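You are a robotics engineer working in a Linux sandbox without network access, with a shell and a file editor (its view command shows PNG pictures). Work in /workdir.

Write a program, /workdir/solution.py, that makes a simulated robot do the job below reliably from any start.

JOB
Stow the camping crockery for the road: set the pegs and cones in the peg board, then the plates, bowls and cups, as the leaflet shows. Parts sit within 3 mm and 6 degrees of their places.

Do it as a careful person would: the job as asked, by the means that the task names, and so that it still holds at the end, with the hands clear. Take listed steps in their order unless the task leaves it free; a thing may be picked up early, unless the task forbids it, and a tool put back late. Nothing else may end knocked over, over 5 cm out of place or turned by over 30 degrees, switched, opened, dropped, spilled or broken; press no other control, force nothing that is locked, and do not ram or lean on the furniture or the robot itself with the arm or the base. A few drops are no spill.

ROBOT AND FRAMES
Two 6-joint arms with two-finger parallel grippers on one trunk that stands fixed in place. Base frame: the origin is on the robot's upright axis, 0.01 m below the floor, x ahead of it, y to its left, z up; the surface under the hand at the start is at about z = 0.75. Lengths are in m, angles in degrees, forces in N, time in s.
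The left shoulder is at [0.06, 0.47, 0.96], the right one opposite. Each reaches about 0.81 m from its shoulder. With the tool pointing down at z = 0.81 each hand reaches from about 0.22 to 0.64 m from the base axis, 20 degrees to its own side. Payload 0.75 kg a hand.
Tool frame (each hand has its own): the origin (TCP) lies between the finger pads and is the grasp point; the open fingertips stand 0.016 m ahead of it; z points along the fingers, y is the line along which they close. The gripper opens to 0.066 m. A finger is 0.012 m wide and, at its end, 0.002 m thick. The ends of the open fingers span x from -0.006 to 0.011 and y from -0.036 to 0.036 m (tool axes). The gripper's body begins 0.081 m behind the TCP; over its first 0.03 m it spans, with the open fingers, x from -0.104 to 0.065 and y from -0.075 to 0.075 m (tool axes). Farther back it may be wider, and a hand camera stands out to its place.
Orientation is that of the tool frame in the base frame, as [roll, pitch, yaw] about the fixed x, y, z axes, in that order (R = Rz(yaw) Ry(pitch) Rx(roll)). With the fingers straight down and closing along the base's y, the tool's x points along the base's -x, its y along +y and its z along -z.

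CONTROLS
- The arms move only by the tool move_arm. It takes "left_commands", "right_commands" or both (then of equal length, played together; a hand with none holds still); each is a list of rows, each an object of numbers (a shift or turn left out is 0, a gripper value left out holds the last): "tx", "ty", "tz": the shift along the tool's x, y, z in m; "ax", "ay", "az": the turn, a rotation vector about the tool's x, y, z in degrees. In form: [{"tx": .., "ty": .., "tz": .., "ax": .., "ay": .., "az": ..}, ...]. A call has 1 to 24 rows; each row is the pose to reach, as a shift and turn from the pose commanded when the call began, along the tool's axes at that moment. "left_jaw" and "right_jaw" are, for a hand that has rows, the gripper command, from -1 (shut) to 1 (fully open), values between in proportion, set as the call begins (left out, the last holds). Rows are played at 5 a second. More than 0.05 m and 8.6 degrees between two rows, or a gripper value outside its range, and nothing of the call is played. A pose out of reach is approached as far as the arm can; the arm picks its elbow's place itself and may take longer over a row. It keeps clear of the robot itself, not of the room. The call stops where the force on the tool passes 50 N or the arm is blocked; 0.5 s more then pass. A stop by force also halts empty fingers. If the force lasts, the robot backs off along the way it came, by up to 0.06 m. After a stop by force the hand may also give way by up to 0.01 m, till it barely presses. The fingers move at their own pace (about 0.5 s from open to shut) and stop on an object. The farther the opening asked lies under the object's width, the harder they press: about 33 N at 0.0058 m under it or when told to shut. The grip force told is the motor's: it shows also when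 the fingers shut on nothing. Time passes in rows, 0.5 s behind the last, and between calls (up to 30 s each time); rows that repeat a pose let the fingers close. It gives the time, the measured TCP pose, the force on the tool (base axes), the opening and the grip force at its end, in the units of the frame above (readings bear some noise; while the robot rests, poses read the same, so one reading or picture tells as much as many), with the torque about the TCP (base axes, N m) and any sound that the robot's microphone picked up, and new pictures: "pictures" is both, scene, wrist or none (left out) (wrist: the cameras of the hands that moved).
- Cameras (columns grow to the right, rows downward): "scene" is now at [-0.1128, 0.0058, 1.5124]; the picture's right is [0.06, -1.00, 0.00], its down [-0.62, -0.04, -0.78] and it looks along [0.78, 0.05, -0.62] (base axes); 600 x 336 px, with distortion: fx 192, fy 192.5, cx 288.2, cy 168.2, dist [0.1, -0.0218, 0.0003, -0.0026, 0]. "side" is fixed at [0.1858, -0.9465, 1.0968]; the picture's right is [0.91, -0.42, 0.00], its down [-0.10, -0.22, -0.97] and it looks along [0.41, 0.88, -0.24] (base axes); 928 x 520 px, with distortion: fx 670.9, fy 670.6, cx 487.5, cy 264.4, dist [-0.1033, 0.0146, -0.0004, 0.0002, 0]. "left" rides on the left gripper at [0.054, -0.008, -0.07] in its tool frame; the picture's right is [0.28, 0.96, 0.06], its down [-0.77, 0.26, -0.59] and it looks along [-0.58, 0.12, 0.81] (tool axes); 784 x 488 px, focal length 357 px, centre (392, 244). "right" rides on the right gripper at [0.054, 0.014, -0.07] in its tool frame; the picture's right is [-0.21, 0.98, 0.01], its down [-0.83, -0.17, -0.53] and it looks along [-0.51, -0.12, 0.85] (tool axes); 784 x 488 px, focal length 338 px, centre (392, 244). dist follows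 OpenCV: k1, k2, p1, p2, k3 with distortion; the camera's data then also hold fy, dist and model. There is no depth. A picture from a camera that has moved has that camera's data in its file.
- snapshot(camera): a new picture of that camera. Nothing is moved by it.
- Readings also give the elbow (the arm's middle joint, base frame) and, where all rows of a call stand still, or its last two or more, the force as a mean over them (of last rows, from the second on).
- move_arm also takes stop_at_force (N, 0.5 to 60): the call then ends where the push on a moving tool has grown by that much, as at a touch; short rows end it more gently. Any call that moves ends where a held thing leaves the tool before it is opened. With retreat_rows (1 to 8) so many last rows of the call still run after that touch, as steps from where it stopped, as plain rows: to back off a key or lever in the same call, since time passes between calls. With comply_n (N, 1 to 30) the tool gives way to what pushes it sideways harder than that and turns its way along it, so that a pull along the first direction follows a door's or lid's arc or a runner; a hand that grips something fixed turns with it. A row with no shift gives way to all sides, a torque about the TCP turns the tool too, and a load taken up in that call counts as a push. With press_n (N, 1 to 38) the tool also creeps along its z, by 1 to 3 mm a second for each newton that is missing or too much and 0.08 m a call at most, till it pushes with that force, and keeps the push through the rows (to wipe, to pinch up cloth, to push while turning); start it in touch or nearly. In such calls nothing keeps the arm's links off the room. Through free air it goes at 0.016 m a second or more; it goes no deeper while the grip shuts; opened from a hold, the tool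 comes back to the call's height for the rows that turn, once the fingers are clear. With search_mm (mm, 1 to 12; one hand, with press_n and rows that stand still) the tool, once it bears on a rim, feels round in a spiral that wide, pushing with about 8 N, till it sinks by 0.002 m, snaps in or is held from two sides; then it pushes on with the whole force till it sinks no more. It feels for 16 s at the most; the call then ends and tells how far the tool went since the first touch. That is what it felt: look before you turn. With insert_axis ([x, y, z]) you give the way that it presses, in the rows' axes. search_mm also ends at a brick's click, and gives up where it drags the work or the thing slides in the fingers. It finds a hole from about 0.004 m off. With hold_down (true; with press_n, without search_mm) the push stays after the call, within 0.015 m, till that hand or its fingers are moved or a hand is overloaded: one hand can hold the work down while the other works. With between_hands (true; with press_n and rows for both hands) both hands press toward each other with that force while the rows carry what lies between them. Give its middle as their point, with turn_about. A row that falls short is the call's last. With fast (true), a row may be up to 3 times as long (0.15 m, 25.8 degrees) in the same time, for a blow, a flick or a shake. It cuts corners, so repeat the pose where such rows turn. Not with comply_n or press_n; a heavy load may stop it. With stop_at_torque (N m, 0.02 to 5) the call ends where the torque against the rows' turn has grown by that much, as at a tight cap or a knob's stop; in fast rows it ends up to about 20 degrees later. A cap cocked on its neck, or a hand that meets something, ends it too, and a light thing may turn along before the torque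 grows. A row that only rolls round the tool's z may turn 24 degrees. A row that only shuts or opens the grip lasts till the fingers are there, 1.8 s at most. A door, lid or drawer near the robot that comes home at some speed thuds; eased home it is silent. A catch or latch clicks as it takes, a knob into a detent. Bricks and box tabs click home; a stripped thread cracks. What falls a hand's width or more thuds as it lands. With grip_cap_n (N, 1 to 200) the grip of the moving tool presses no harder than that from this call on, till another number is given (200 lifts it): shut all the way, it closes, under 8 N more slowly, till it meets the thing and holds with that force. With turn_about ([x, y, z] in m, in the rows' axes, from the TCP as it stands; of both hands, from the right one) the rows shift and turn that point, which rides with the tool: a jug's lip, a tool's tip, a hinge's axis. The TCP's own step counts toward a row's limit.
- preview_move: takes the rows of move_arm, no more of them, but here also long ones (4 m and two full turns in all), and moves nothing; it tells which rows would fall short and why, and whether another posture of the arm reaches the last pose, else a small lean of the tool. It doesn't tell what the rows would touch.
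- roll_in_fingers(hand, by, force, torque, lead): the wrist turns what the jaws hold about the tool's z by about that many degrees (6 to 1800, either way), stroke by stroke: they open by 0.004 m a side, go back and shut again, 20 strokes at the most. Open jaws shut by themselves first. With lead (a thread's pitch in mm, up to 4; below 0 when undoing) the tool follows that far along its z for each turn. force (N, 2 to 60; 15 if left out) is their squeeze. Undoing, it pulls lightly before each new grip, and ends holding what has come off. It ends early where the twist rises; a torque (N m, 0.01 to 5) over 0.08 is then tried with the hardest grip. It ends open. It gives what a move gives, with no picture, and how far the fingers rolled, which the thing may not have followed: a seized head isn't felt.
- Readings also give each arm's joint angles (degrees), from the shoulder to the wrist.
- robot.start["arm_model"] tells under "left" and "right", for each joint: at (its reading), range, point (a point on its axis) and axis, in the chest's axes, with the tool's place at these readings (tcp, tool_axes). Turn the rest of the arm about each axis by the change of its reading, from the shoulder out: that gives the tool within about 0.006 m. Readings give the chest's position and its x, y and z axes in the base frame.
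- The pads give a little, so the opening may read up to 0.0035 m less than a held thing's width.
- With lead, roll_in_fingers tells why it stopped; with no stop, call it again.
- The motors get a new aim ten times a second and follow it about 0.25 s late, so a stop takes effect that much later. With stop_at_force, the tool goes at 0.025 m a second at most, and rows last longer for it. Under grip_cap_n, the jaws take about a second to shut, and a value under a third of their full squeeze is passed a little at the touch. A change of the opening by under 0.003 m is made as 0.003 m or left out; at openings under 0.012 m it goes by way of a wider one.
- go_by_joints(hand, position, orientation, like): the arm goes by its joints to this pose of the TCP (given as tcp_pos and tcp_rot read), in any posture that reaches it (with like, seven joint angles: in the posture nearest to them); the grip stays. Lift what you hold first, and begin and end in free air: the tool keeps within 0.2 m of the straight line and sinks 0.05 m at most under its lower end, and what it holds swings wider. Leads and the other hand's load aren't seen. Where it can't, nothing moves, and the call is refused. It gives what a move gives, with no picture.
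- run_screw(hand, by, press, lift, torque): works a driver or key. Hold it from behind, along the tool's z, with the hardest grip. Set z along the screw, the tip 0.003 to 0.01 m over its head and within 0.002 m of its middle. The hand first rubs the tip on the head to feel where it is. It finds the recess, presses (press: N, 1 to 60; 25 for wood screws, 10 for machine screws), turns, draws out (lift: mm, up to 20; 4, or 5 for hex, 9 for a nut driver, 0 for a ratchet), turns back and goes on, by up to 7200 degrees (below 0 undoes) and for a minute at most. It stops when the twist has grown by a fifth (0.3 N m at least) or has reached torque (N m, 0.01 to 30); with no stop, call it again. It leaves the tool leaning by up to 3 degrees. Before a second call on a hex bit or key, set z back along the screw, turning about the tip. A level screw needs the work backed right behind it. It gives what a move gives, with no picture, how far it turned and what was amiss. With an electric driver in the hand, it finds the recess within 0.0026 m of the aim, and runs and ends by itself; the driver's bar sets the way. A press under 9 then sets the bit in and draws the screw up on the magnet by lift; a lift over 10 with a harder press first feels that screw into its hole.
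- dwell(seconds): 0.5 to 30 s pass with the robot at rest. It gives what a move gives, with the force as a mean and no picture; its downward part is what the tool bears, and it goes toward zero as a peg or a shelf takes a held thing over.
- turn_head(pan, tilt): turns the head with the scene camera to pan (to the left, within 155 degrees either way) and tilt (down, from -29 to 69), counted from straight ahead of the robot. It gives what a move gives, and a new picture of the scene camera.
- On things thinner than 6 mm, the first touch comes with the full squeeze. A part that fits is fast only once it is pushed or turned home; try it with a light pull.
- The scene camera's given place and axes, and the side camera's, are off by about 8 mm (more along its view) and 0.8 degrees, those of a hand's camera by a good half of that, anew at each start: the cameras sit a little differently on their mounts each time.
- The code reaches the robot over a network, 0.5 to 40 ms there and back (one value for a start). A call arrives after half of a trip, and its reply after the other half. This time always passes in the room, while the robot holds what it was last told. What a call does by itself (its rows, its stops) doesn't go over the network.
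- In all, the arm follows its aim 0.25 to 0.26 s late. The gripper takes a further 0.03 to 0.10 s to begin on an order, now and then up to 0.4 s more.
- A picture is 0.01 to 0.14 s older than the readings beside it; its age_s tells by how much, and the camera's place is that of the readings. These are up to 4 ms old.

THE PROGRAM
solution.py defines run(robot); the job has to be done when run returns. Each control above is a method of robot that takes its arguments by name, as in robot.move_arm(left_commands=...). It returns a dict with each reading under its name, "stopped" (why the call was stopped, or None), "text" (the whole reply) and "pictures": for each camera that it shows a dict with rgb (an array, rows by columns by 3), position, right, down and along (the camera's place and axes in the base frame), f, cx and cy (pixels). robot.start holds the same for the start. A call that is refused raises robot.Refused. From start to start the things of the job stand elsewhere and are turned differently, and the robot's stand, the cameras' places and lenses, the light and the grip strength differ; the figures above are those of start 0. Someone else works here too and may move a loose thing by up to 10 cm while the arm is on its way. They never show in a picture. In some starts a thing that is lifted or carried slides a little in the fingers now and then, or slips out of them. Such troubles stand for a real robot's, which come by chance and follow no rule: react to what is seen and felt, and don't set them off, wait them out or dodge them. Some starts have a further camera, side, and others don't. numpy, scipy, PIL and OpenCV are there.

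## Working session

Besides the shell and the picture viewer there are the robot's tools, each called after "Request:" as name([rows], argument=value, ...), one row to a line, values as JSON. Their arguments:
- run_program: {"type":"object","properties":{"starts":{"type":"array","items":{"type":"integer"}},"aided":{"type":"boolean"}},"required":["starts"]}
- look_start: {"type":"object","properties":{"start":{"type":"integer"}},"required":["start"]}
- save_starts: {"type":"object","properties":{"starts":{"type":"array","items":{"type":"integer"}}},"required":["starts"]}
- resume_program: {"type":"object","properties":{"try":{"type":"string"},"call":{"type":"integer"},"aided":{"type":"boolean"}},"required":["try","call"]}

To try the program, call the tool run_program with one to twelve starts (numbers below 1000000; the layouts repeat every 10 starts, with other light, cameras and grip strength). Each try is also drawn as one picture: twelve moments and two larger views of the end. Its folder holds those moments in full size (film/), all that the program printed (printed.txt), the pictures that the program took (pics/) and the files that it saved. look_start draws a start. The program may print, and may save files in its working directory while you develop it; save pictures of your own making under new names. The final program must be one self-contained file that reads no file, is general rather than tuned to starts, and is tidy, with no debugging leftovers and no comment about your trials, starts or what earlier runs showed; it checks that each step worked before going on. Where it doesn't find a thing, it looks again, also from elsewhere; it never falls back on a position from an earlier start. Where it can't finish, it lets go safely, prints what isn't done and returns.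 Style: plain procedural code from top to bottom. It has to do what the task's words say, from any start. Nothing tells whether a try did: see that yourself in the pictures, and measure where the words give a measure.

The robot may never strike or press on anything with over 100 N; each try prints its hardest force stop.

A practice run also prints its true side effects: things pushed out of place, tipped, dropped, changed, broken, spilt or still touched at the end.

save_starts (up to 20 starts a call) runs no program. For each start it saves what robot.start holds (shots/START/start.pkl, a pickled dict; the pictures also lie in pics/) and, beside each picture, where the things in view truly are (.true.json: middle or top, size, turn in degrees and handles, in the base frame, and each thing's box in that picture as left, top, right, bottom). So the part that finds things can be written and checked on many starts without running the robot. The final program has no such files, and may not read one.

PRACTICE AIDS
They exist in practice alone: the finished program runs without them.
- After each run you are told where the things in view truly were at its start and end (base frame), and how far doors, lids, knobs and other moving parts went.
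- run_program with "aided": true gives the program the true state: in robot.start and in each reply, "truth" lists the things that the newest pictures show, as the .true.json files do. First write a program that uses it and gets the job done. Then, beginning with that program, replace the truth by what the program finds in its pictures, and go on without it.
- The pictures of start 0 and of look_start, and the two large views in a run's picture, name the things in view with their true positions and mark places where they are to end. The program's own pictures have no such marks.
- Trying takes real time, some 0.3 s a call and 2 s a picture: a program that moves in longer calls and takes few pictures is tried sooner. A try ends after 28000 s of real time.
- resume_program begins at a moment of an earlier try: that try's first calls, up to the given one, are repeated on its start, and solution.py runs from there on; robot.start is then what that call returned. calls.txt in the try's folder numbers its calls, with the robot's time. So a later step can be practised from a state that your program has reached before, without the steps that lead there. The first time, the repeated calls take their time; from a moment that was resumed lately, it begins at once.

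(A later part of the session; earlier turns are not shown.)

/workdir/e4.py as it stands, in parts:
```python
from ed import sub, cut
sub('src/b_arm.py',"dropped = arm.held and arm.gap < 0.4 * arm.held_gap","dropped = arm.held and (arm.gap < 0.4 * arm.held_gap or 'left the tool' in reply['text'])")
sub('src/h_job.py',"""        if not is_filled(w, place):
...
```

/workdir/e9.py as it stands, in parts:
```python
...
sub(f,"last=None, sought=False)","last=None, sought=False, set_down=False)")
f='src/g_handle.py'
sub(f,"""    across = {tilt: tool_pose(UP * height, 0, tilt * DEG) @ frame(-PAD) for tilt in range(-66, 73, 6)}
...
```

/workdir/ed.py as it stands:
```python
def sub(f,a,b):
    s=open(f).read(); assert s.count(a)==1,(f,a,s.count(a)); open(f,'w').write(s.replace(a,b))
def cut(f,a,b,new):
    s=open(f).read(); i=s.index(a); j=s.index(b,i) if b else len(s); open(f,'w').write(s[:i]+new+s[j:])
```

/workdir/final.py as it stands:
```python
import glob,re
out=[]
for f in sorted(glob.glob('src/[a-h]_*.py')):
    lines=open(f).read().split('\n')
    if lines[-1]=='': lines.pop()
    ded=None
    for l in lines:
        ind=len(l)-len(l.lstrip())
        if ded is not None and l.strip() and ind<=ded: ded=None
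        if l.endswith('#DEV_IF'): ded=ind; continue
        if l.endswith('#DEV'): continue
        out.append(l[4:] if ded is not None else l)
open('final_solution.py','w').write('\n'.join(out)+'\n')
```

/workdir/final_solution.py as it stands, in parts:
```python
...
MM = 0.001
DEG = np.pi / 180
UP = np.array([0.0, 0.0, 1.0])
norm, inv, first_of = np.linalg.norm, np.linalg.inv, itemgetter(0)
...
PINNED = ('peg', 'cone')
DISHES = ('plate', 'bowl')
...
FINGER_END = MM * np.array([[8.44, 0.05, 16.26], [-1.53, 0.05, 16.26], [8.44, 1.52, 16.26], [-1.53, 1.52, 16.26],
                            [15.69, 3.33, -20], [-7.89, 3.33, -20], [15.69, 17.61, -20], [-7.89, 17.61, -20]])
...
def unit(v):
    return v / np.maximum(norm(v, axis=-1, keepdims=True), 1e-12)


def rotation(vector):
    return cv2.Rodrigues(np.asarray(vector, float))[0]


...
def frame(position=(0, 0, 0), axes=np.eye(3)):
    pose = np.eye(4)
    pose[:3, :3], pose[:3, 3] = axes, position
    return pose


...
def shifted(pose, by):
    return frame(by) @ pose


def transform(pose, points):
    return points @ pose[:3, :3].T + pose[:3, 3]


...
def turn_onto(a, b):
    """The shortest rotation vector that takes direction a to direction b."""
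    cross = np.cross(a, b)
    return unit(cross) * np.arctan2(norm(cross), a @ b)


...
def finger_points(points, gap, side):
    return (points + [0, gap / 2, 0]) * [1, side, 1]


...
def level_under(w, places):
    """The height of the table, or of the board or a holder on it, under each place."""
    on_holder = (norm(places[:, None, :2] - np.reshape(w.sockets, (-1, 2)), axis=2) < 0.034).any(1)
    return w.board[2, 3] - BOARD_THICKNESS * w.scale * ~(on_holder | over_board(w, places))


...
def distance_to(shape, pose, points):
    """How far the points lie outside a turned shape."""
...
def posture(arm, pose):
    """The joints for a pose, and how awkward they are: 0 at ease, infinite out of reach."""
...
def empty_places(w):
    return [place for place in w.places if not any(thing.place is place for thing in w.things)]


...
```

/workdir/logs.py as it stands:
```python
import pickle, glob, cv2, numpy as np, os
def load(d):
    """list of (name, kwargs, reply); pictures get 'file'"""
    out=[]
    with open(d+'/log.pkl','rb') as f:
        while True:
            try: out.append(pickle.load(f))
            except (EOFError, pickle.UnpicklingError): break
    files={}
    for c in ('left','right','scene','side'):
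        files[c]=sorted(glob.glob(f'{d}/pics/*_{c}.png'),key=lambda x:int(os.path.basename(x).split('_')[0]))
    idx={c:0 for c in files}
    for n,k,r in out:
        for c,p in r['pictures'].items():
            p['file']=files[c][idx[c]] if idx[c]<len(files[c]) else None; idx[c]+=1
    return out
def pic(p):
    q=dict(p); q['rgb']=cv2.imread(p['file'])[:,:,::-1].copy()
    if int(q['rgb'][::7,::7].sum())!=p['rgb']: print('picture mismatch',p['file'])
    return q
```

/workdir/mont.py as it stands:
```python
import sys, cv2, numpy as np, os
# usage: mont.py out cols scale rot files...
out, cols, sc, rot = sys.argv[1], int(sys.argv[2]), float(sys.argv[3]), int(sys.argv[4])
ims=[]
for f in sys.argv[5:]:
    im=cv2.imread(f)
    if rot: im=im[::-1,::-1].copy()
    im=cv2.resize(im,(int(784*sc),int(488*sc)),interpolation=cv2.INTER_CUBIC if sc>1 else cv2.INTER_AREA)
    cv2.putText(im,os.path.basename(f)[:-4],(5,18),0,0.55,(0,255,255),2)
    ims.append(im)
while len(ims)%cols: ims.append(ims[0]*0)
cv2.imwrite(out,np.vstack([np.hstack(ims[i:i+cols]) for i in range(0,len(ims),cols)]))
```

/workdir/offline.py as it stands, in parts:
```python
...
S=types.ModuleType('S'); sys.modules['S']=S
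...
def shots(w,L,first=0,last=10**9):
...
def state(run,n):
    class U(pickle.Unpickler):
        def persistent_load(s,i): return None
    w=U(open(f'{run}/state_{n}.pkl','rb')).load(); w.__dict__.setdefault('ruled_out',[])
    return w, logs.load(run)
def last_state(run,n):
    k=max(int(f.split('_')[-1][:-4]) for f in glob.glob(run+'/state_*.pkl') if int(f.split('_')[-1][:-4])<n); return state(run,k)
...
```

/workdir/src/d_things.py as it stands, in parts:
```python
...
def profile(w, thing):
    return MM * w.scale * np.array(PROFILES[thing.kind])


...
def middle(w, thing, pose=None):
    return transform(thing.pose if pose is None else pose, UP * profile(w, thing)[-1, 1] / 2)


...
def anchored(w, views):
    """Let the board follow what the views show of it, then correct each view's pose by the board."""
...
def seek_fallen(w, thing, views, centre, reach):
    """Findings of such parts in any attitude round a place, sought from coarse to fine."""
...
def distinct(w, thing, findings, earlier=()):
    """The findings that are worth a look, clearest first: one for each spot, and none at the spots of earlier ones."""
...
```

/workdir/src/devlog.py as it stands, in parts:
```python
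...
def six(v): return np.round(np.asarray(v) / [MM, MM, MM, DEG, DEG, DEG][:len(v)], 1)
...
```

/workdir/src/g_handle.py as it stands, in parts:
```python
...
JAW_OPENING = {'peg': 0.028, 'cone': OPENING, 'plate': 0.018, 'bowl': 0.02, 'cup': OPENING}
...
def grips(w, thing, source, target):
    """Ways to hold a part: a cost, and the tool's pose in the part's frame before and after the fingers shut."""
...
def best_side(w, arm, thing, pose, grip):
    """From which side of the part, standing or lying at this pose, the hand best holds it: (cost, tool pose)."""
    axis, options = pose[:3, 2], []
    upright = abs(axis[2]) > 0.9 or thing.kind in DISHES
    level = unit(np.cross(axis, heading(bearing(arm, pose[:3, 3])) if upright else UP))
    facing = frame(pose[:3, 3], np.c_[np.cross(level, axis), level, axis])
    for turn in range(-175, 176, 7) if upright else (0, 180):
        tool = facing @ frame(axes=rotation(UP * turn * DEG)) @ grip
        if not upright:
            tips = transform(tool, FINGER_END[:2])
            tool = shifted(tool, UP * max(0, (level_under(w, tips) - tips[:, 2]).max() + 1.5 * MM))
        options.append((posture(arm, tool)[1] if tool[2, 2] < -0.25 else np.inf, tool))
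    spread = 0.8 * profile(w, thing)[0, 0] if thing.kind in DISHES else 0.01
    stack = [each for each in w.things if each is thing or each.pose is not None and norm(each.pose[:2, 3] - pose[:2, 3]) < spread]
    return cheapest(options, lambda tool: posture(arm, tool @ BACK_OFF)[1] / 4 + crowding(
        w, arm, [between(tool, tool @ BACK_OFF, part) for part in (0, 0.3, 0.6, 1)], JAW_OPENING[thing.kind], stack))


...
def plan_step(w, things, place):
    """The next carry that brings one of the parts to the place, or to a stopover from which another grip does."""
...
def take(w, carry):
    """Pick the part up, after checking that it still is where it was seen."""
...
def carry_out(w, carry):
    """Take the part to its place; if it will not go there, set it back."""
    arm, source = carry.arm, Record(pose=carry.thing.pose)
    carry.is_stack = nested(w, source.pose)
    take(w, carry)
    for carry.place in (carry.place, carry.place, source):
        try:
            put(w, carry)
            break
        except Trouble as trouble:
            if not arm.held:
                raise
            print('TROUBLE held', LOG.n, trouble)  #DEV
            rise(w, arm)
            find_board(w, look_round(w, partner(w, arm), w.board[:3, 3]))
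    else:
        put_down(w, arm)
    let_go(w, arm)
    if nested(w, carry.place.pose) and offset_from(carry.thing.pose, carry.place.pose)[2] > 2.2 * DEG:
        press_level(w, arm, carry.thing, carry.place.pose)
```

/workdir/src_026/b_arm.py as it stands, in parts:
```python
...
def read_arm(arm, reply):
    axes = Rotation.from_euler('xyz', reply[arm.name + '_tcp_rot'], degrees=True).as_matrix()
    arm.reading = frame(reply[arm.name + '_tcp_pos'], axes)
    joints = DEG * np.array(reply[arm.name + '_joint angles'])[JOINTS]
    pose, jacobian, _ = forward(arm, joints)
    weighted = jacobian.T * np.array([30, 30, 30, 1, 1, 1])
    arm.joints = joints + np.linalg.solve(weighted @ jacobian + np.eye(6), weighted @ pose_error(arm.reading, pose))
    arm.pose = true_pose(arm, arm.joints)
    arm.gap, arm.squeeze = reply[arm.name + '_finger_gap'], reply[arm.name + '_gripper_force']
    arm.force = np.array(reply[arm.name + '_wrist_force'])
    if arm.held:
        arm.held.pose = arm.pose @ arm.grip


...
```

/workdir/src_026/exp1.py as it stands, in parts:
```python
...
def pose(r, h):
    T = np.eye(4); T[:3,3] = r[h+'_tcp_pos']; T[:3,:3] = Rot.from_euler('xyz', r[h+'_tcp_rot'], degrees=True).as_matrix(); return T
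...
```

Request:
run_program(starts=[11,12,17,19,31,32])

```text
start 11: the program ran to its end; ended at 1267 s after 799 calls; force stops 0; side effects: none; picture: runs/033_start11/film.png
truly, at the start (base frame, m): 
truly, at the end (base frame, m): peg board middle [0.507, -0.056, 0.757], turned -96.0 degrees; crockery peg middle [0.6, -0.038, 0.794], turned -107.0 degrees; crockery peg middle [0.587, -0.153, 0.794], turned -127.0 degrees; crockery peg middle [0.612, 0.078, 0.794], turned -102.0 degrees; crockery peg middle [0.523, -0.204, 0.794], turned -136.0 degrees; crockery peg middle [0.484, -0.025, 0.794], turned -135.0 degrees; crockery peg middle [0.498, 0.09, 0.794], turned -104.0 degrees; crockery peg middle [0.536, -0.089, 0.794], turned -113.0 degrees; crockery peg middle [0.472, -0.14, 0.794], turned -122.0 degrees; cup cone middle [0.421, -0.076, 0.778], turned -98.0 degrees; camping cup middle [0.434, 0.039, 0.803], turned -44.0 degrees; cup cone middle [0.408, -0.191, 0.778], turned -83.0 degrees; camping cup middle [0.42, -0.074, 0.803], turned -51.0 degrees; cup cone middle [0.434, 0.039, 0.778], turned -69.0 degrees; camping cup middle [0.408, -0.191, 0.803], turned -58.0 degrees; camping plate middle [0.548, 0.026, 0.779], turned 180.0 degrees
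Everything is stowed.
real time 1134 cpu 123

start 12: the program ran to its end; ended at 1290 s after 834 calls; force stops 0; side effects: none; picture: runs/033_start12/film.png
truly, at the start (base frame, m): 
truly, at the end (base frame, m): peg board middle [0.509, -0.047, 0.75], turned -95.0 degrees; crockery peg middle [0.609, 0.088, 0.786], turned -94.0 degrees; crockery peg middle [0.6, -0.025, 0.786], turned -127.0 degrees; crockery peg middle [0.487, -0.017, 0.786], turned -112.0 degrees; crockery peg middle [0.478, -0.129, 0.786], turned -8.0 degrees; crockery peg middle [0.496, 0.097, 0.786], turned -111.0 degrees; crockery peg middle [0.539, -0.078, 0.786], turned -102.0 degrees; crockery peg middle [0.591, -0.138, 0.786], turned -140.0 degrees; crockery peg middle [0.529, -0.191, 0.786], turned -137.0 degrees; cup cone middle [0.416, -0.182, 0.771], turned -89.0 degrees; camping cup middle [0.435, 0.046, 0.795], turned -38.0 degrees; cup cone middle [0.435, 0.045, 0.771], turned -69.0 degrees; camping cup middle [0.426, -0.067, 0.795], turned -41.0 degrees; cup cone middle [0.426, -0.068, 0.771], turned -77.0 degrees; camping cup middle [0.418, -0.18, 0.795], turned -75.0 degrees; camping plate middle [0.549, 0.036, 0.779], turned -38.0 degrees
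Everything is stowed.
real time 1144 cpu 120

start 17: the program ran to its end; ended at 2098 s after 935 calls; force stops 0; side effects: none; picture: runs/033_start17/film.png
truly, at the start (base frame, m): 
truly, at the end (base frame, m): 
l plate at column 2, row 3; the orange bowl at column 5, row 3; the orange bowl at column 5, row 3; the red cup at column 2, row 1; the blue cup at column 4, row 1; the yellow cup at column 6, row 1.
real time 1841 cpu 587

start 19: the program ran to its end; ended at 1623 s after 1021 calls; force stops 0; side effects: none; picture: runs/033_start19/film.png
truly, at the start (base frame, m): 
truly, at the end (base frame, m): peg board middle [0.532, -0.07, 0.751], turned -98.0 degrees; crockery peg middle [0.632, 0.048, 0.785], turned -97.0 degrees; crockery peg middle [0.498, -0.145, 0.785], turned 29.0 degrees; crockery peg middle [0.513, -0.042, 0.785], turned -110.0 degrees; crockery peg middle [0.617, -0.056, 0.785], turned -114.0 degrees; crockery peg middle [0.527, 0.063, 0.785], turned -103.0 degrees; crockery peg middle [0.557, -0.1, 0.785], turned -124.0 degrees; crockery peg middle [0.602, -0.16, 0.785], turned -132.0 degrees; crockery peg middle [0.543, -0.204, 0.785], turned -134.0 degrees; cup cone middle [0.468, 0.018, 0.771], turned -86.0 degrees; camping cup middle [0.467, 0.019, 0.793], turned -34.0 degrees; cup cone middle [0.438, -0.19, 0.771], turned 3.0 degrees; camping cup middle [0.454, -0.085, 0.793], turned -87.0 degrees; cup cone middle [0.453, -0.086, 0.771], turned -83.0 degrees; camping cup middle [0.439, -0.189, 0.793], turned -85.0 degrees; camping plate middle [0.573, 0.003, 0.777], turned 126.0 degrees
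Everything is stowed.
real time 1513 cpu 209

start 31: the program ran to its end; ended at 2109 s after 1236 calls; force stops 0; side effects: none; picture: runs/033_start31/film.png
truly, at the start (base frame, m): 
truly, at the end (base frame, m): peg board middle [0.505, -0.055, 0.757], turned -97.0 degrees; crockery peg middle [0.598, -0.037, 0.794], turned -111.0 degrees; crockery peg middle [0.612, 0.078, 0.794], turned -92.0 degrees; crockery peg middle [0.483, -0.024, 0.794], turned -106.0 degrees; crockery peg middle [0.584, -0.152, 0.794], turned -136.0 degrees; crockery peg middle [0.534, -0.088, 0.794], turned -112.0 degrees; crockery peg middle [0.52, -0.203, 0.794], turned -142.0 degrees; crockery peg middle [0.496, 0.091, 0.794], turned -113.0 degrees; crockery peg middle [0.469, -0.139, 0.794], turned -121.0 degrees; cup cone middle [0.419, -0.075, 0.778], turned -79.0 degrees; camping cup middle [0.433, 0.041, 0.803], turned -44.0 degrees; cup cone middle [0.432, 0.04, 0.778], turned -67.0 degrees; camping cup middle [0.418, -0.074, 0.803], turned 94.0 degrees; cup cone middle [0.561, -0.067, 0.789], turned -114.0 degrees; camping cup middle [0.406, -0.189, 0.803], turned -59.0 degrees; camping plate middle [0.546, 0.027, 0.779], turned -166.0 degrees
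Everything is stowed.
real time 1758 cpu 293

start 32: the program ran to its end; ended at 1305 s after 851 calls; force stops 0; side effects: none; picture: runs/033_start32/film.png
truly, at the start (base frame, m): 
truly, at the end (base frame, m): peg board middle [0.511, -0.045, 0.75], turned -94.0 degrees; crockery peg middle [0.611, 0.091, 0.786], turned -95.0 degrees; crockery peg middle [0.602, -0.023, 0.786], turned -127.0 degrees; crockery peg middle [0.489, -0.014, 0.786], turned -108.0 degrees; crockery peg middle [0.593, -0.136, 0.786], turned -127.0 degrees; crockery peg middle [0.496, 0.1, 0.786], turned -106.0 degrees; crockery peg middle [0.541, -0.075, 0.786], turned -117.0 degrees; crockery peg middle [0.532, -0.189, 0.786], turned -140.0 degrees; crockery peg middle [0.48, -0.128, 0.786], turned -116.0 degrees; cup cone middle [0.436, 0.047, 0.771], turned -75.0 degrees; camping cup middle [0.436, 0.047, 0.795], turned -53.0 degrees; cup cone middle [0.419, -0.18, 0.771], turned 142.0 degrees; camping cup middle [0.428, -0.066, 0.795], turned -41.0 degrees; cup cone middle [0.428, -0.066, 0.771], turned -78.0 degrees; camping cup middle [0.42, -0.181, 0.795], turned -76.0 degrees; camping plate middle [0.55, 0.038, 0.778], turned -164.0 degrees
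Everything is stowed.
real time 1215 cpu 110
```

```bash
cd /workdir && cat dsum.sh part.sh; grep -E "DROP|TROUBLE|CARRY.*grey|REST grey|DOUBT|NOT FILLED|Stopped|Freeing" runs/033_start31/out.txt | cut -c1-170; echo; grep -E "DROP|TROUBLE|CARRY|DOUBT|NOT FILLED|Stopped|Freeing" runs/033_start17/out.txt | cut -c1-170
```

```text
#!/bin/bash
for d in runs/$1_start*; do echo; echo -n "=== ${d#runs/} "; grep -e DROP -e TROUBLE -e Error -e '  again' -e Stopped -e 'NOT' -e REFUSED -e Freeing $d/out.txt | grep -v 'slipped out' | sed 's/  */ /g; s/\[ /[/g; s/Stowing the //; s/ at column.*:/:/; s/TROUBLE/T/; s/it is not where it was/moved/; s/\.[0-9] / /g; s/\.[0-9]\]/]/g' | uniq | head -${2:-22} | awk '/DROP/{printf "\n%s", $0; next} {printf " | %s", substr($0,1,70)}'; done; echo
#!/bin/bash
# usage: part.sh 013_start1 from to : lines between the checkpoints
awk -v a=$2 -v b=${3:-99999} '/^CHECKPOINT/{n=$2} n>=a&&n<b' runs/$1/out.txt | grep -v -e '^CHECKPOINT' -e '^  File' -e '^    [a-z~^]' -e '^     ' -e '^$' | sed 's/  */ /g; s/\[ /[/g' | awk '/^ settle/{s=$0; sub(/ settle /,"",s); printf "s%s", s; next} /^ down/{s=$0; sub(/ down /,"",s); sub(/ \[[^\[]*$/,"",s); printf " d%s", s; next} {printf "\n%s", substr($0,1,150)}'; echo
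DROP 93 peg [-32.7 279.5  22.6]
CARRY 320 grey (1, 0) right direct cost 0.1 from [ 519.  -288.6  764.5] tilt 24 cpu 1.1
DROP 328 cone [  18.6 -134.4  102.8]
TROUBLE 331 Stowing the grey cone at column 2, row 1: it slipped out of the fingers.
CARRY 363 grey (1, 0) right direct cost 0.1 from [ 442.2 -281.5  764.6] tilt 24 cpu 1.7
  REST grey [ 0.1  0.1 -0.1] lean 0.3 board [ 1.2 -1.3 -0.2]
CARRY 387 grey (3, 0) right direct cost 0.0 from [ 361.3 -275.3  764.5] tilt 12 cpu 1.0
  REST grey [ 0.3 -0.   0.1] lean 0.2 board [ 2.2 -0.8 -0.2]
TROUBLE 409 Stowing the grey cone at column 6, row 1: no grip takes it to its place.
TROUBLE 545 Stowing the grey cone at column 6, row 1: no grip takes it to its place.
TROUBLE 545 Stowing the grey cone at column 6, row 1: the part was not found.
TROUBLE 576 Stowing the grey cone at column 6, row 1: no grip takes it to its place.
TROUBLE 606 Stowing the grey cone at column 6, row 1: no grip takes it to its place.
TROUBLE 680 Stowing the grey cone at column 6, row 1: no grip takes it to its place.
TROUBLE 818 Stowing the grey cone at column 6, row 1: no grip takes it to its place.
TROUBLE 818 Stowing the grey cone at column 6, row 1: the part was not found.
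NOT FILLED the grey cone at column 6, row 1
DROP 934 plate [170.6 260.2  84. ]
TROUBLE 937 Stowing the teal plate at column 2, row 3: it slipped out of the fingers.
DROP 1035 bowl [ 188.  -209.6   70.4]
TROUBLE 1038 Stowing the orange bowl at column 5, row 3: it slipped out of the fingers.
DROP 1139 cup [ -39.9 -147.1   91. ]
TROUBLE 1142 Stowing the red cup at column 4, row 1: it slipped out of the fingers.

CARRY 35 white (2, 3) left direct cost 0.9 from [405.9 241.4 756.8] tilt 48 cpu 4.8
CARRY 59 white (0, 3) left direct cost 0.2 from [451.7 241.3 756.8] tilt 30 cpu 2.1
CARRY 81 white (2, 1) left direct cost 0.0 from [497.5 241.3 756.7] tilt 24 cpu 1.3
DROP 89 peg [-22.2 263.6 100.6]
TROUBLE 92 Stowing the white peg at column 3, row 2: it slipped out of the fingers.
CARRY 214 white (2, 1) left direct cost 0.0 from [542.2 241.  756.5] tilt 24 cpu 0.9
CARRY 238 white (0, 1) left direct cost 0.0 from [451.  195.4 756.6] tilt 12 cpu 0.1
CARRY 262 white (4, 3) right direct cost 1.4 from [405.1 195.2 756.9] tilt 60 cpu 0.6
CARRY 290 white (3, 2) left direct cost 2.1 from [496.8 195.4 756.6] tilt 42 cpu 0.7
CARRY 315 white (5, 2) left relay cost 0.0 from [542.4 195.6 757. ] tilt 18 cpu 0.5
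CARRY 337 white (5, 2) right direct cost 0.0 from [438.    8.  756.7] tilt 18 cpu 0.0
TROUBLE 363 Stowing the white peg at column 5, row 2: no grip takes it to its place.
TROUBLE 364 Stowing the white peg at column 5, row 2: the part was not found.
TROUBLE 477 Stowing the white peg at column 5, row 2: the part was not found.
TROUBLE 600 Stowing the white peg at column 5, row 2: the part was not found.
TROUBLE 717 Stowing the white peg at column 5, row 2: no grip takes it to its place.
TROUBLE 717 Stowing the white peg at column 5, row 2: the part was not found.
TROUBLE 822 Stowing the white peg at column 5, row 2: the part was not found.
TROUBLE 933 Stowing the white peg at column 5, row 2: the part was not found.
Stopped: the white peg at column 5, row 2 could not be stowed.
```

View /workdir/runs/033_start31/film.png

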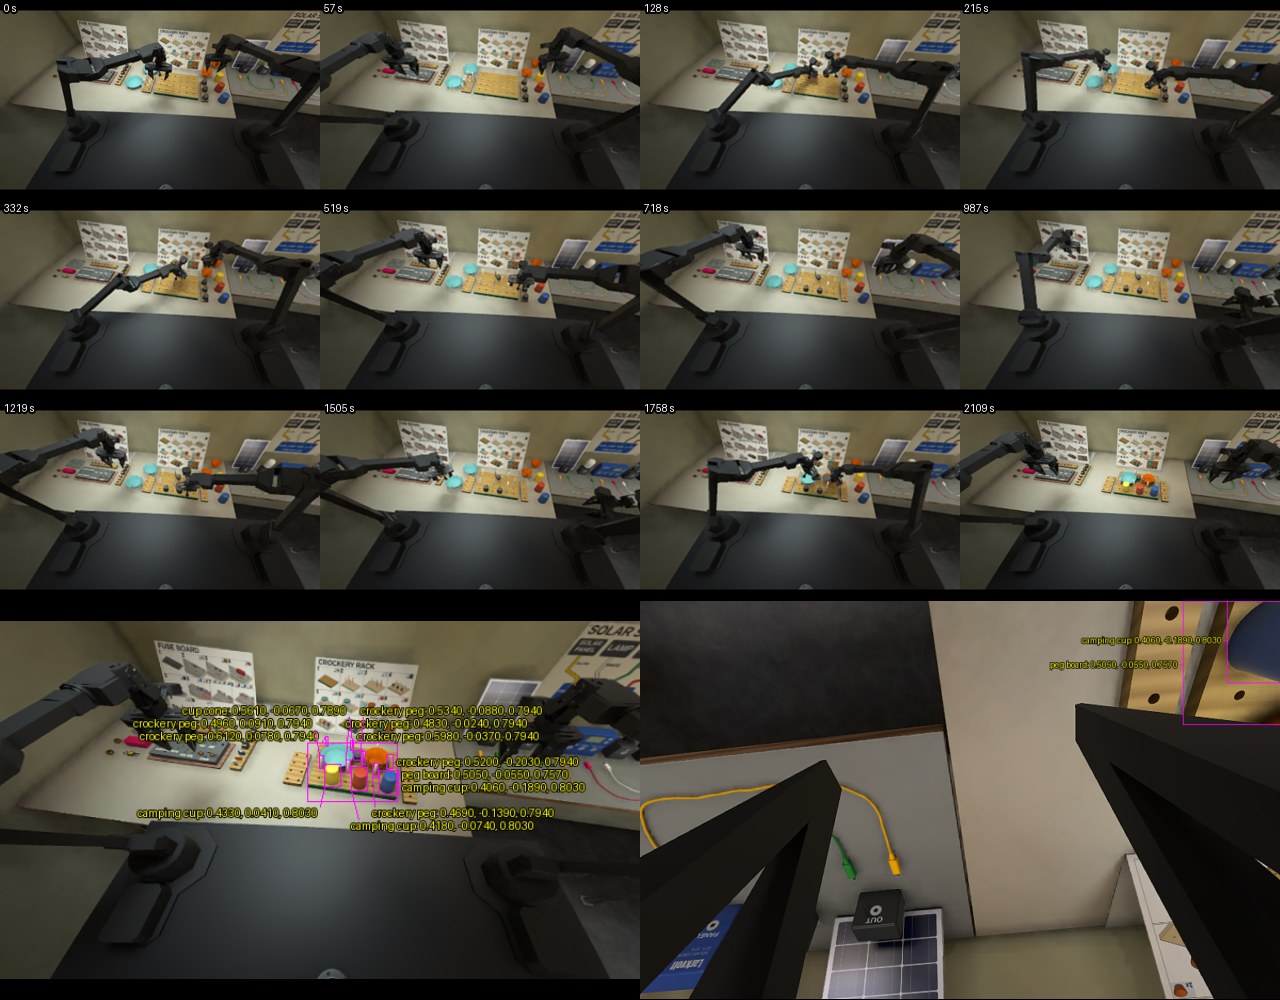

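```bash
cd /workdir && grep -E "again|closer" runs/033_start31/out.txt | head -8 | cut -c1-200; echo; grep -E "again|closer" runs/033_start17/out.txt | head -24 | cut -c1-200; echo; for d in runs/0{1,2,3}*_start*; do [ -f $d/out.txt ] && ! grep -q DROP $d/out.txt && grep -H "slipped" $d/out.txt | cut -c1-130; done; cat pics.py
```

```text
  closer 356 [565.5 -66.4 778.4] [-0.57  0.18  0.8 ] 1 0.230
  again 363 grey [ 41.9 122.9  14. ] [-0.57  0.18  0.8 ]
  closer 431 [543.8 -88.  803.4] [ 0.64  0.64 -0.42] 0 0.047
  closer 445 [546.  -34.4 808.2] [ 0.15 -0.95 -0.28] 1 0.186
  closer 452 [754.5 -68.7 791.8] [-0.38  0.39 -0.84] 1 0.165
  closer 526 [800.7 535.  761.3] [ 0.58 -0.11  0.8 ] 1 0.252
  closer 532 [762.7 511.  782.8] [ 0.61 -0.07  0.79] 1 0.237
  closer 552 [769.9 512.9 775.6] [ 0.69 -0.07  0.72] 1 0.191

  closer 105 [563.9 361.6 743.2] [-0.62 -0.75  0.25] 0 0.032
  closer 144 [424.  508.9 778.5] [ 0.64 -0.51 -0.57] 0 0.026
  closer 156 [754.2 500.1 745.9] [0.64 0.02 0.77] 0 0.022
  closer 371 [780.5 571.3 744. ] [-0.25 -0.95  0.19] 0 0.024
  closer 407 [467.5 472.9 740.2] [-0.47  0.77  0.44] 0 0.029
  closer 483 [774.5 529.7 746.6] [-0.01  0.99  0.1 ] 0 0.037
  closer 489 [814.1 550.1 727.3] [-0.47  0.68  0.56] 0 0.031
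  closer 501 [754.2 499.9 746.2] [0.63 0.02 0.77] 0 0.029
  closer 531 [431.9 518.3 772.3] [ 0.57 -0.64 -0.51] 0 0.034
  closer 606 [745.6 567.6 782.6] [ 0.26 -0.89 -0.37] 0 0.021
  closer 618 [800.6 502.8 797.2] [-0.67 -0.05 -0.75] 0 0.031
  closer 648 [460.  470.9 746.2] [-0.35  0.87  0.34] 0 0.023
  closer 723 [812.9 523.1 780.5] [-0.28  0.94  0.21] 0 0.024
  closer 834 [757.9 500.8 743.4] [ 0.54 -0.01  0.84] 0 0.028
  closer 858 [536.1 247.3 765.6] [ 0.03 -1.   -0.07] 0 0.029

runs/019_start27/out.txt:TROUBLE 641 Stowing the yellow cup at column 6, row 1: it slipped out of the fingers.
runs/031_start59/out.txt:TROUBLE 475 Stowing the teal plate at column 2, row 3: it slipped out of the fingers.
# usage: pics.py cols scale run:first:last ...   montage of the pictures taken in these calls
import sys,subprocess,logs
F=[]
for a in sys.argv[3:]:
    r,i,j=a.split(':'); L=logs.load('runs/'+r.replace('/','_start'))
    F+=[p['file'] for n,k,d in L[int(i):int(j)+1] for p in d['pictures'].values()]
subprocess.run(['python3','mont.py','v/a.png',sys.argv[1],sys.argv[2],'1']+F); print(len(F))
```

```bash
cd /workdir && python3 pics.py 3 0.6 033/31:350:357 033/17:92:106 033/17:850:859
```

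```text
15
```

View /workdir/v/a.png

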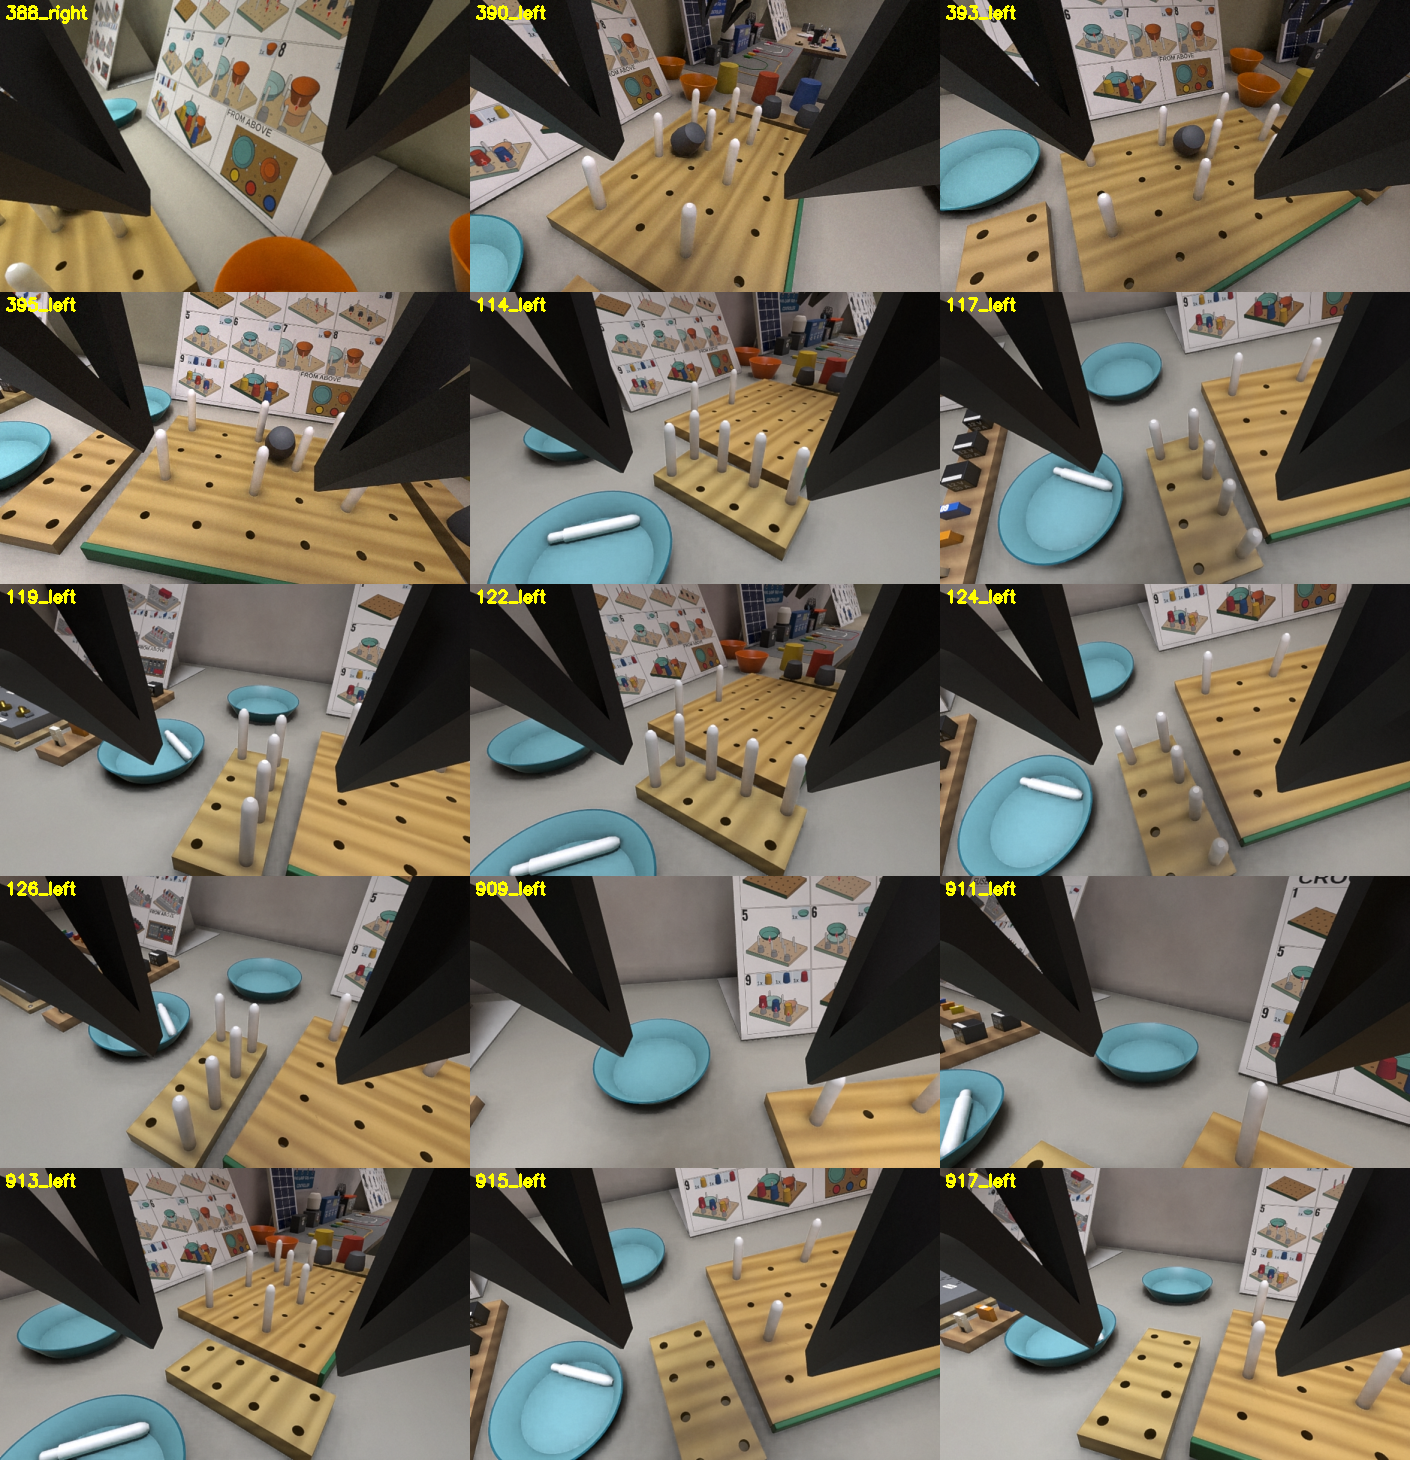

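```bash
cd /workdir && cat offline.py; ls runs/033_start17/state_* | head -8; ls runs/033_start31/state_4*; cp -r src src_031; grep -n "def open_to_view" -A16 src/d_things.py; tail -25 an35.py
```

```text
import glob, numpy as np, cv2, pickle, os, sys, types
import logs
np.set_printoptions(suppress=True, precision=2, linewidth=200)
S=types.ModuleType('S'); sys.modules['S']=S
exec(compile(''.join(open(f).read() for f in sorted(glob.glob('/workdir/src/[a-h]_*.py'))),'parts','exec'),S.__dict__)
S.LOG=S.Record(n=0); S.six=lambda v: np.round(np.asarray(v) / [S.MM, S.MM, S.MM, S.DEG, S.DEG, S.DEG][:len(v)], 1); S.mark=lambda *a: None
def world(run):
    L=logs.load(run); start=dict(L[0][2])
    w=S.Record(robot=None,arms=[S.make_arm(start,n) for n in ('left','right')],scale=1.0,board=S.frame([0.51,0,S.TABLE_Z+S.BOARD_THICKNESS]),things=[],places=[],spare_holes=[],sockets=[],ruled_out=[])
    w.calibration=np.r_[w.board[:3,3],0,1,np.zeros(30)]
    return w,L
def shots(w,L,first=0,last=10**9):
    for i,(n,k,r) in enumerate(L):
        if i>last: return
        if 'left_tcp_pos' in r: reply=r
        if i>=max(first,1):
            for arm in w.arms:
                if arm.name in r['pictures']:
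                    for a in w.arms: S.read_arm(a,reply)
                    v=S.hand_view(w,arm,logs.pic(r['pictures'][arm.name])); v.n=i
                    yield v
def surveyed(run,count=8):
    w,L=world(run); V={'left':[],'right':[]}
    for v in shots(w,L):
        arm=v.arm; V[arm.name].append(v)
        if len(V[arm.name])<=count: S.sight_board(w,arm,v)
        if len(V[arm.name])==count:
            for _ in range(2):
                arm.finger_edges=S.find_finger_edges(arm,V[arm.name]); S.calibrate(w)
    for vs in V.values():
        for v in vs: v.pose=S.true_pose(v.arm,v.joints)@v.arm.mount
    return w,L,V
def report(w):
    print('board', w.calibration[:5] * [1000, 1000, 1000, 1 / S.DEG, 100], 'cost', w.fit.cost, len(w.fit.fun))
    for arm, own in zip(w.arms, w.calibration[5:].reshape(2, -1) * S.CALIBRATION_DOUBT):
        print(own[:6] / S.DEG, own[6:9] / S.MM, own[9:12] / S.DEG, own[12:] / S.MM)
if __name__=='__main__':
    for run in sys.argv[1:]:
        w,L,V=surveyed(run); report(w)
def draw(w,v,items,scale=1,color=(255,0,255),im=None):
    if im is None: im=cv2.resize(v.rgb.astype(np.uint8)[:,:,::-1],None,fx=scale,fy=scale,interpolation=cv2.INTER_CUBIC)
    for t,pose in items:
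        p,px,n=S.outline(w,t,v,pose[None],70)
        for q,m in zip(px[0],n[0]):
            if np.linalg.norm(m)>.5 and abs(q).max()<3000: cv2.circle(im,tuple(int(round(c)) for c in (q+.5)*scale-.5),1 if scale>1 else 0,color,-1)
    return im
def state(run,n):
    class U(pickle.Unpickler):
        def persistent_load(s,i): return None
    w=U(open(f'{run}/state_{n}.pkl','rb')).load(); w.__dict__.setdefault('ruled_out',[])
    return w, logs.load(run)
def last_state(run,n):
    k=max(int(f.split('_')[-1][:-4]) for f in glob.glob(run+'/state_*.pkl') if int(f.split('_')[-1][:-4])<n); return state(run,k)
def show(w,v,items,name):
    cv2.imwrite('v/%s.png'%name,draw(w,v,items,2)[::-1,::-1]); return 'v/%s.png'%name
runs/033_start17/state_238.pkl
runs/033_start17/state_262.pkl
runs/033_start17/state_290.pkl
runs/033_start17/state_315.pkl
runs/033_start17/state_337.pkl
runs/033_start17/state_35.pkl
runs/033_start17/state_363.pkl
runs/033_start17/state_364.pkl
runs/033_start31/state_409.pkl
runs/033_start31/state_410.pkl
107:def open_to_view(w, view, thing, pose):
108-    """Where neither the fingers nor a nearer part cover a part at this pose."""
109-    mask, eye, own = view.clear.copy(), view.pose[:3, 3], skin(w, thing, pose)
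110-    for other in w.things:
111-        if other is not thing and other.pose is not None:
112-            points = skin(w, other, other.pose, 1.5 * MM)
113-            offset = points.mean(0) - own.mean(0)
114-            if norm(offset[:2]) < 0.012 or points[:, 2].min() > own[:, 2].max() or points[:, 2].max() < own[:, 2].mean():
115-                nearer = offset[2] > 0
116-            else:
117-                nearer = norm((points.mean(0) - eye)[:2]) < norm((own.mean(0) - eye)[:2])
118-            ahead = points[(points - eye) @ view.pose[:3, 2] > 0.003]
119-            if nearer and len(ahead):
120-                fill_hull(mask, project(view, ahead), 0)
121-    return mask
122-
123-
            if 'white' not in T[i-1]: continue
            v=num(l)[1:]; a,b=n+1,int([x for x in T[i:] if 'gives' in x][0].split()[1])
        else:
            if 'white' not in l: continue
            v=num([x for x in T[:i] if 'adopt' in x][-1]); a,b=n-6,n
        if v[5]>.9: continue
        k+=1
        if k>6: break
        with contextlib.redirect_stdout(io.StringIO()):
            w,L=last_state('runs/'+run,n)
            for t in w.things: t.holder=None
            V=S.anchored(w,list(shots(w,L,a,b))[-3:])
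            t=S.Record(kind='peg',colour='white'); pose=S.frame(np.array(v[:3])*S.MM,S.rotation(S.turn_onto(S.UP,S.unit(np.array(v[3:6])))))
            pose=S.fit_part(w,t,V,pose,S.LOOSE)[0]; q=S.right_way_round(w,t,V,pose); f=S.finding(w,t,V,q,S.LOOSE)
            pin=S.Record(kind='pin',colour='white'); rev=S.frame(S.UP*.0703*w.scale,S.rotation([np.pi,0,0]))
            pl=[S.likeness(w,pin,V,np.array([way@S.frame(S.UP*(al*S.MM-S.PIN*w.scale)) for al in range(-20,21)])).max() for way in (q,q@rev)]
        if not f.sure: continue
        out=[]
        for r in (3.5,3.9,4.3,4.7):
            S.PROFILES['pin']=[(r,0),(r,13.7)]; out.append(S.likeness(w,pin,V,(f.pose@S.frame(-S.UP*S.PIN*w.scale))[None])[0])
        S.PROFILES['pin']=[(3.9,0),(3.9,13.7)]; res=[]
        for way in (f.pose,f.pose@rev):
            P=np.array([way@S.frame(S.UP*al*S.MM) for al in range(-20,21)]); sc=S.likeness(w,t,V,P)+S.likeness(w,pin,V,P@S.frame(-S.UP*S.PIN*w.scale))/2
            p,sh=S.fit_part(w,t,V,P[sc.argmax()],S.LOOSE,(4,3,2,2)); res+=[sc.max(),sh,S.fit_part(w,pin,V,p@S.frame(-S.UP*S.PIN*w.scale),S.LOOSE/20,(2,))[1]]
        print(run,n,np.array(out),np.array(res).reshape(2,3).tolist().__repr__() and np.array(res))
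```

```bash
cd /workdir && python3 - <<'E'
from ed import sub
sub('src/d_things.py','''def open_to_view(w, view, thing, pose):''','''def has_fallen_into(w, thing, pose, other):
    """Whether a peg or cone at this pose lies in the other part, a dish."""
    return thing.kind in PINNED and other.kind in DISHES and distance_to(profile(w, other), other.pose, middle(w, thing, pose)) < 3 * MM


def open_to_view(w, view, thing, pose):''')
sub('src/d_things.py','''        if other is not thing and other.pose is not None:
            points = skin''','''        if other is not thing and other.pose is not None and not has_fallen_into(w, thing, pose, other):
            points = skin''')
sub('src/g_handle.py','''    stack = [each for each in w.things if each is thing or each.pose is not None and norm(each.pose[:2, 3] - pose[:2, 3]) < spread]
''','''    stack = [thing] + [each for each in w.things if each.pose is not None
                       and (norm(each.pose[:2, 3] - pose[:2, 3]) < spread or has_fallen_into(w, thing, pose, each))]
''')
E
cat > an37.py <<'E'
from offline import *
import contextlib,io
# margin of has_fallen_into for stowed pegs
w,L=last_state('runs/031_start42',9999)
print('stowed pegs to dishes',sorted(round(1000*float(S.distance_to(S.profile(w,d),d.pose,S.middle(w,t))),1) for t in w.things for d in w.things if t.kind in S.PINNED and d.kind in S.DISHES)[:6])
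w,L=last_state('runs/033_start17',100)
t=[t for t in w.things if t.pose is None][0]
with contextlib.redirect_stdout(io.StringIO()):
    V=S.anchored(w,list(shots(w,L,92,106)))
    st=np.r_[t.last[:2],w.board[2,3]]
    F=[S.distinct(w,t,S.seek_fallen(w,t,V[:3],st,0.15)) for _ in range(3)]
for f in F: print([(S.six(x.pose[:3,3]),x.pose[:3,2],round(x.clarity,3),x.sure) for x in f[:2]])
w,L=state('runs/033_start31',409)
print([(t.colour,t.pose is None) for t in w.things if t.kind=='cone'],len(w.ruled_out))
E
python3 an37.py
```

```text
stowed pegs to dishes [7.6, 8.3, 9.0, 9.7, 11.6, 11.9]
[(array([567.3, 367.5, 747.5]), array([-0.59, -0.81,  0.01]), np.float64(0.085), np.True_)]
[(array([567.7, 367.3, 747. ]), array([-0.62, -0.79,  0.04]), np.float64(0.07), np.False_)]
[(array([567.3, 367.5, 747.5]), array([-0.59, -0.81,  0.01]), np.float64(0.086), np.True_)]
[('grey', False), ('grey', False), ('grey', False)] 0
```

```bash
cd /workdir && cat > an38.py <<'E'
from offline import *
import contextlib,io,time
def tryplan(w,t):
    place=S.empty_places(w)[0]; t0=time.time()
    try:
        c=S.plan_step(w,[t],place); print(t.kind,'cost %.1f'%c.cost,c.arm.name,'direct' if c.place is place else 'relay','z',c.take[:3,2],'y',c.take[:3,1],'%.1fs'%(time.time()-t0))
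    except S.Trouble as e: print(t.kind,e)
w,L=state('runs/033_start17',363)
t=[t for t in w.things if t.kind=='peg' and not t.place][0]
t.pose=S.frame(np.array([567.3,367.5,747.5])*S.MM,S.rotation(S.turn_onto(S.UP,S.unit(np.array([-.59,-.81,.01])))))
tryplan(w,t)
w,L=state('runs/033_start31',409)
t=[t for t in w.things if t.kind=='cone' and not t.place][0]
for arm in w.arms:
    print(arm.name,[ '%.0f'%S.best_side(w,arm,t,t.pose,g[1])[0] for g in S.grips(w,t,t.pose,t.pose)])
    print('  put',[ '%.0f'%S.best_side(w,arm,t,S.empty_places(w)[0].pose,g[1])[0] for g in S.grips(w,t,t.pose,t.pose)])
tryplan(w,t)
E
python3 an38.py; grep -n "def best_side" -A20 src/g_handle.py
```

```text
peg cost 3.5 left direct z [ 0.34  0.47 -0.81] y [ 0.81 -0.59 -0.  ] 1.2s
left ['inf', 'inf', 'inf', 'inf', 'inf', 'inf', 'inf', 'inf', 'inf', 'inf', 'inf', 'inf', 'inf', 'inf', 'inf', 'inf', 'inf', 'inf', 'inf', 'inf', 'inf', 'inf', 'inf', 'inf']
  put ['inf', '23', 'inf', 'inf', 'inf', 'inf', 'inf', 'inf', 'inf', 'inf', 'inf', 'inf', 'inf', 'inf', 'inf', 'inf', 'inf', 'inf', 'inf', 'inf', 'inf', '12', '27', 'inf']
right ['inf', 'inf', 'inf', 'inf', 'inf', 'inf', 'inf', '45', '14', '14', '14', '13', '14', '17', '17', '18', 'inf', 'inf', 'inf', 'inf', 'inf', 'inf', 'inf', 'inf']
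  put ['56', '21', '4', '1', '1', '1', '1', '0', '0', '0', '0', '0', '0', '0', '0', '0', '0', '0', '0', '0', '0', '0', '2', '10']
cone no grip takes it to its place
42:def best_side(w, arm, thing, pose, grip):
43-    """From which side of the part, standing or lying at this pose, the hand best holds it: (cost, tool pose)."""
44-    axis, options = pose[:3, 2], []
45-    upright = abs(axis[2]) > 0.9 or thing.kind in DISHES
46-    level = unit(np.cross(axis, heading(bearing(arm, pose[:3, 3])) if upright else UP))
47-    facing = frame(pose[:3, 3], np.c_[np.cross(level, axis), level, axis])
48-    for turn in range(-175, 176, 7) if upright else (0, 180):
49-        tool = facing @ frame(axes=rotation(UP * turn * DEG)) @ grip
50-        if not upright:
51-            tips = transform(tool, FINGER_END[:2])
52-            tool = shifted(tool, UP * max(0, (level_under(w, tips) - tips[:, 2]).max() + 1.5 * MM))
53-        options.append((posture(arm, tool)[1] if tool[2, 2] < -0.25 else np.inf, tool))
54-    spread = 0.8 * profile(w, thing)[0, 0] if thing.kind in DISHES else 0.01
55-    stack = [thing] + [each for each in w.things if each.pose is not None
56-                       and (norm(each.pose[:2, 3] - pose[:2, 3]) < spread or has_fallen_into(w, thing, pose, each))]
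57-    return cheapest(options, lambda tool: posture(arm, tool @ BACK_OFF)[1] / 4 + crowding(
58-        w, arm, [between(tool, tool @ BACK_OFF, part) for part in (0, 0.3, 0.6, 1)], JAW_OPENING[thing.kind], stack))
59-
60-
61-def plan_carry(w, thing, source, place):
62-    """The best way to take a part from a pose to a place in one grip: its cost, the arm and the tool's poses."""
```

```bash
cd /workdir && python3 - <<'E'
from ed import sub
sub('src/g_handle.py','''    for turn in range(-175, 176, 7) if upright else (0, 180):
        tool = facing @ frame(axes=rotation(UP * turn * DEG)) @ grip
        if not upright:
            tips = transform(tool, FINGER_END[:2])
            tool = shifted(tool, UP * max(0, (level_under(w, tips) - tips[:, 2]).max() + 1.5 * MM))
        options.append((posture(arm, tool)[1] if tool[2, 2] < -0.25 else np.inf, tool))
''','''    for turn in range(-175, 176, 7) if upright or abs(axis[2]) > 0.6 else (0, 180):
        tool, lift = facing @ frame(axes=rotation(UP * turn * DEG)) @ grip, 0
        if not upright:
            tips = transform(tool, np.concatenate([finger_points(FINGER_END[:2], JAW_OPENING[thing.kind], side) for side in (-1, 1)]))
            lift = max(0, (level_under(w, tips[None].mean(1)) - tips[:, 2]).max() + 1.5 * MM)
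            tool = shifted(tool, UP * lift)
        options.append((posture(arm, tool)[1] + (lift / 0.01) ** 2 if tool[2, 2] < -0.25 else np.inf, tool))
''')
sub('src/g_handle.py','''    """From which side of the part, standing or lying at this pose''','''    """From which side of the part, standing, leaning or lying at this pose''')
E
python3 an38.py
```

```text
peg cost 3.6 left direct z [ 0.34  0.47 -0.81] y [ 0.81 -0.59 -0.  ] 1.2s
left ['inf', 'inf', 'inf', '76', '124', '16', '11', '9', '11', 'inf', 'inf', 'inf', 'inf', 'inf', '11', '9', '12', '14', '13', '28', 'inf', 'inf', 'inf', 'inf']
  put ['inf', '23', 'inf', 'inf', 'inf', 'inf', 'inf', 'inf', 'inf', 'inf', 'inf', 'inf', 'inf', 'inf', 'inf', 'inf', 'inf', 'inf', 'inf', 'inf', 'inf', '12', '27', 'inf']
right ['15', '14', '14', '12', '11', '8', '5', '2', '2', '3', '5', '7', '3', '1', '1', '1', '1', '6', '10', '7', '11', '13', '15', '16']
  put ['56', '21', '4', '1', '1', '1', '1', '0', '0', '0', '0', '0', '0', '0', '0', '0', '0', '0', '0', '0', '0', '0', '2', '10']
cone cost 1.1 right direct z [ 0.6   0.23 -0.77] y [-0.8   0.11 -0.59] 0.9s
```

```bash
cd /workdir && python3 - <<'E'
from ed import sub
sub('src/b_arm.py','''    arm.gap, arm.squeeze = reply[arm.name + '_finger_gap'], reply[arm.name + '_gripper_force']
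    arm.force = np.array(reply[arm.name + '_wrist_force'])
''','''    arm.gap = reply[arm.name + '_finger_gap']
    arm.force, arm.squeeze = np.array(reply[arm.name + '_wrist_force']), reply[arm.name + '_gripper_force']  #DEV
''')
sub('src/g_handle.py','''            print('TROUBLE held', LOG.n, trouble)  #DEV
''','''            print('TROUBLE held', LOG.n, end=' ')  #DEV
            print(f'Setting down the {carry.thing.colour} {carry.thing.kind}: {trouble}.')
''')
E
python3 final.py; python3 unused.py; cat src/x_kind.py; ls runs/033_start17/state_9*; ./resume.sh runs/033_start31 409 src/x_kind.py
```

```text
unused top ['run']
attrs never read {None}
longest line 155


_inspect = inspect
def inspect(w):
    _inspect(w)
    if all(p.kind != KIND for p in empty_places(w)): raise SystemError('enough')
_stow = stow
def stow(w):
    global KIND
    KIND = empty_places(w)[0].kind
    _stow(w)
runs/033_start17/state_92.pkl
```

Request:
resume_program(try="033_start31", call=409)

```text
start 31: the program ran to its end; ended at 693 s after 39 calls; force stops 0; side effects: none; picture: runs/034_start31/film.png
truly, at the start (base frame, m): 
truly, at the end (base frame, m): 

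real time 49 cpu 4
```

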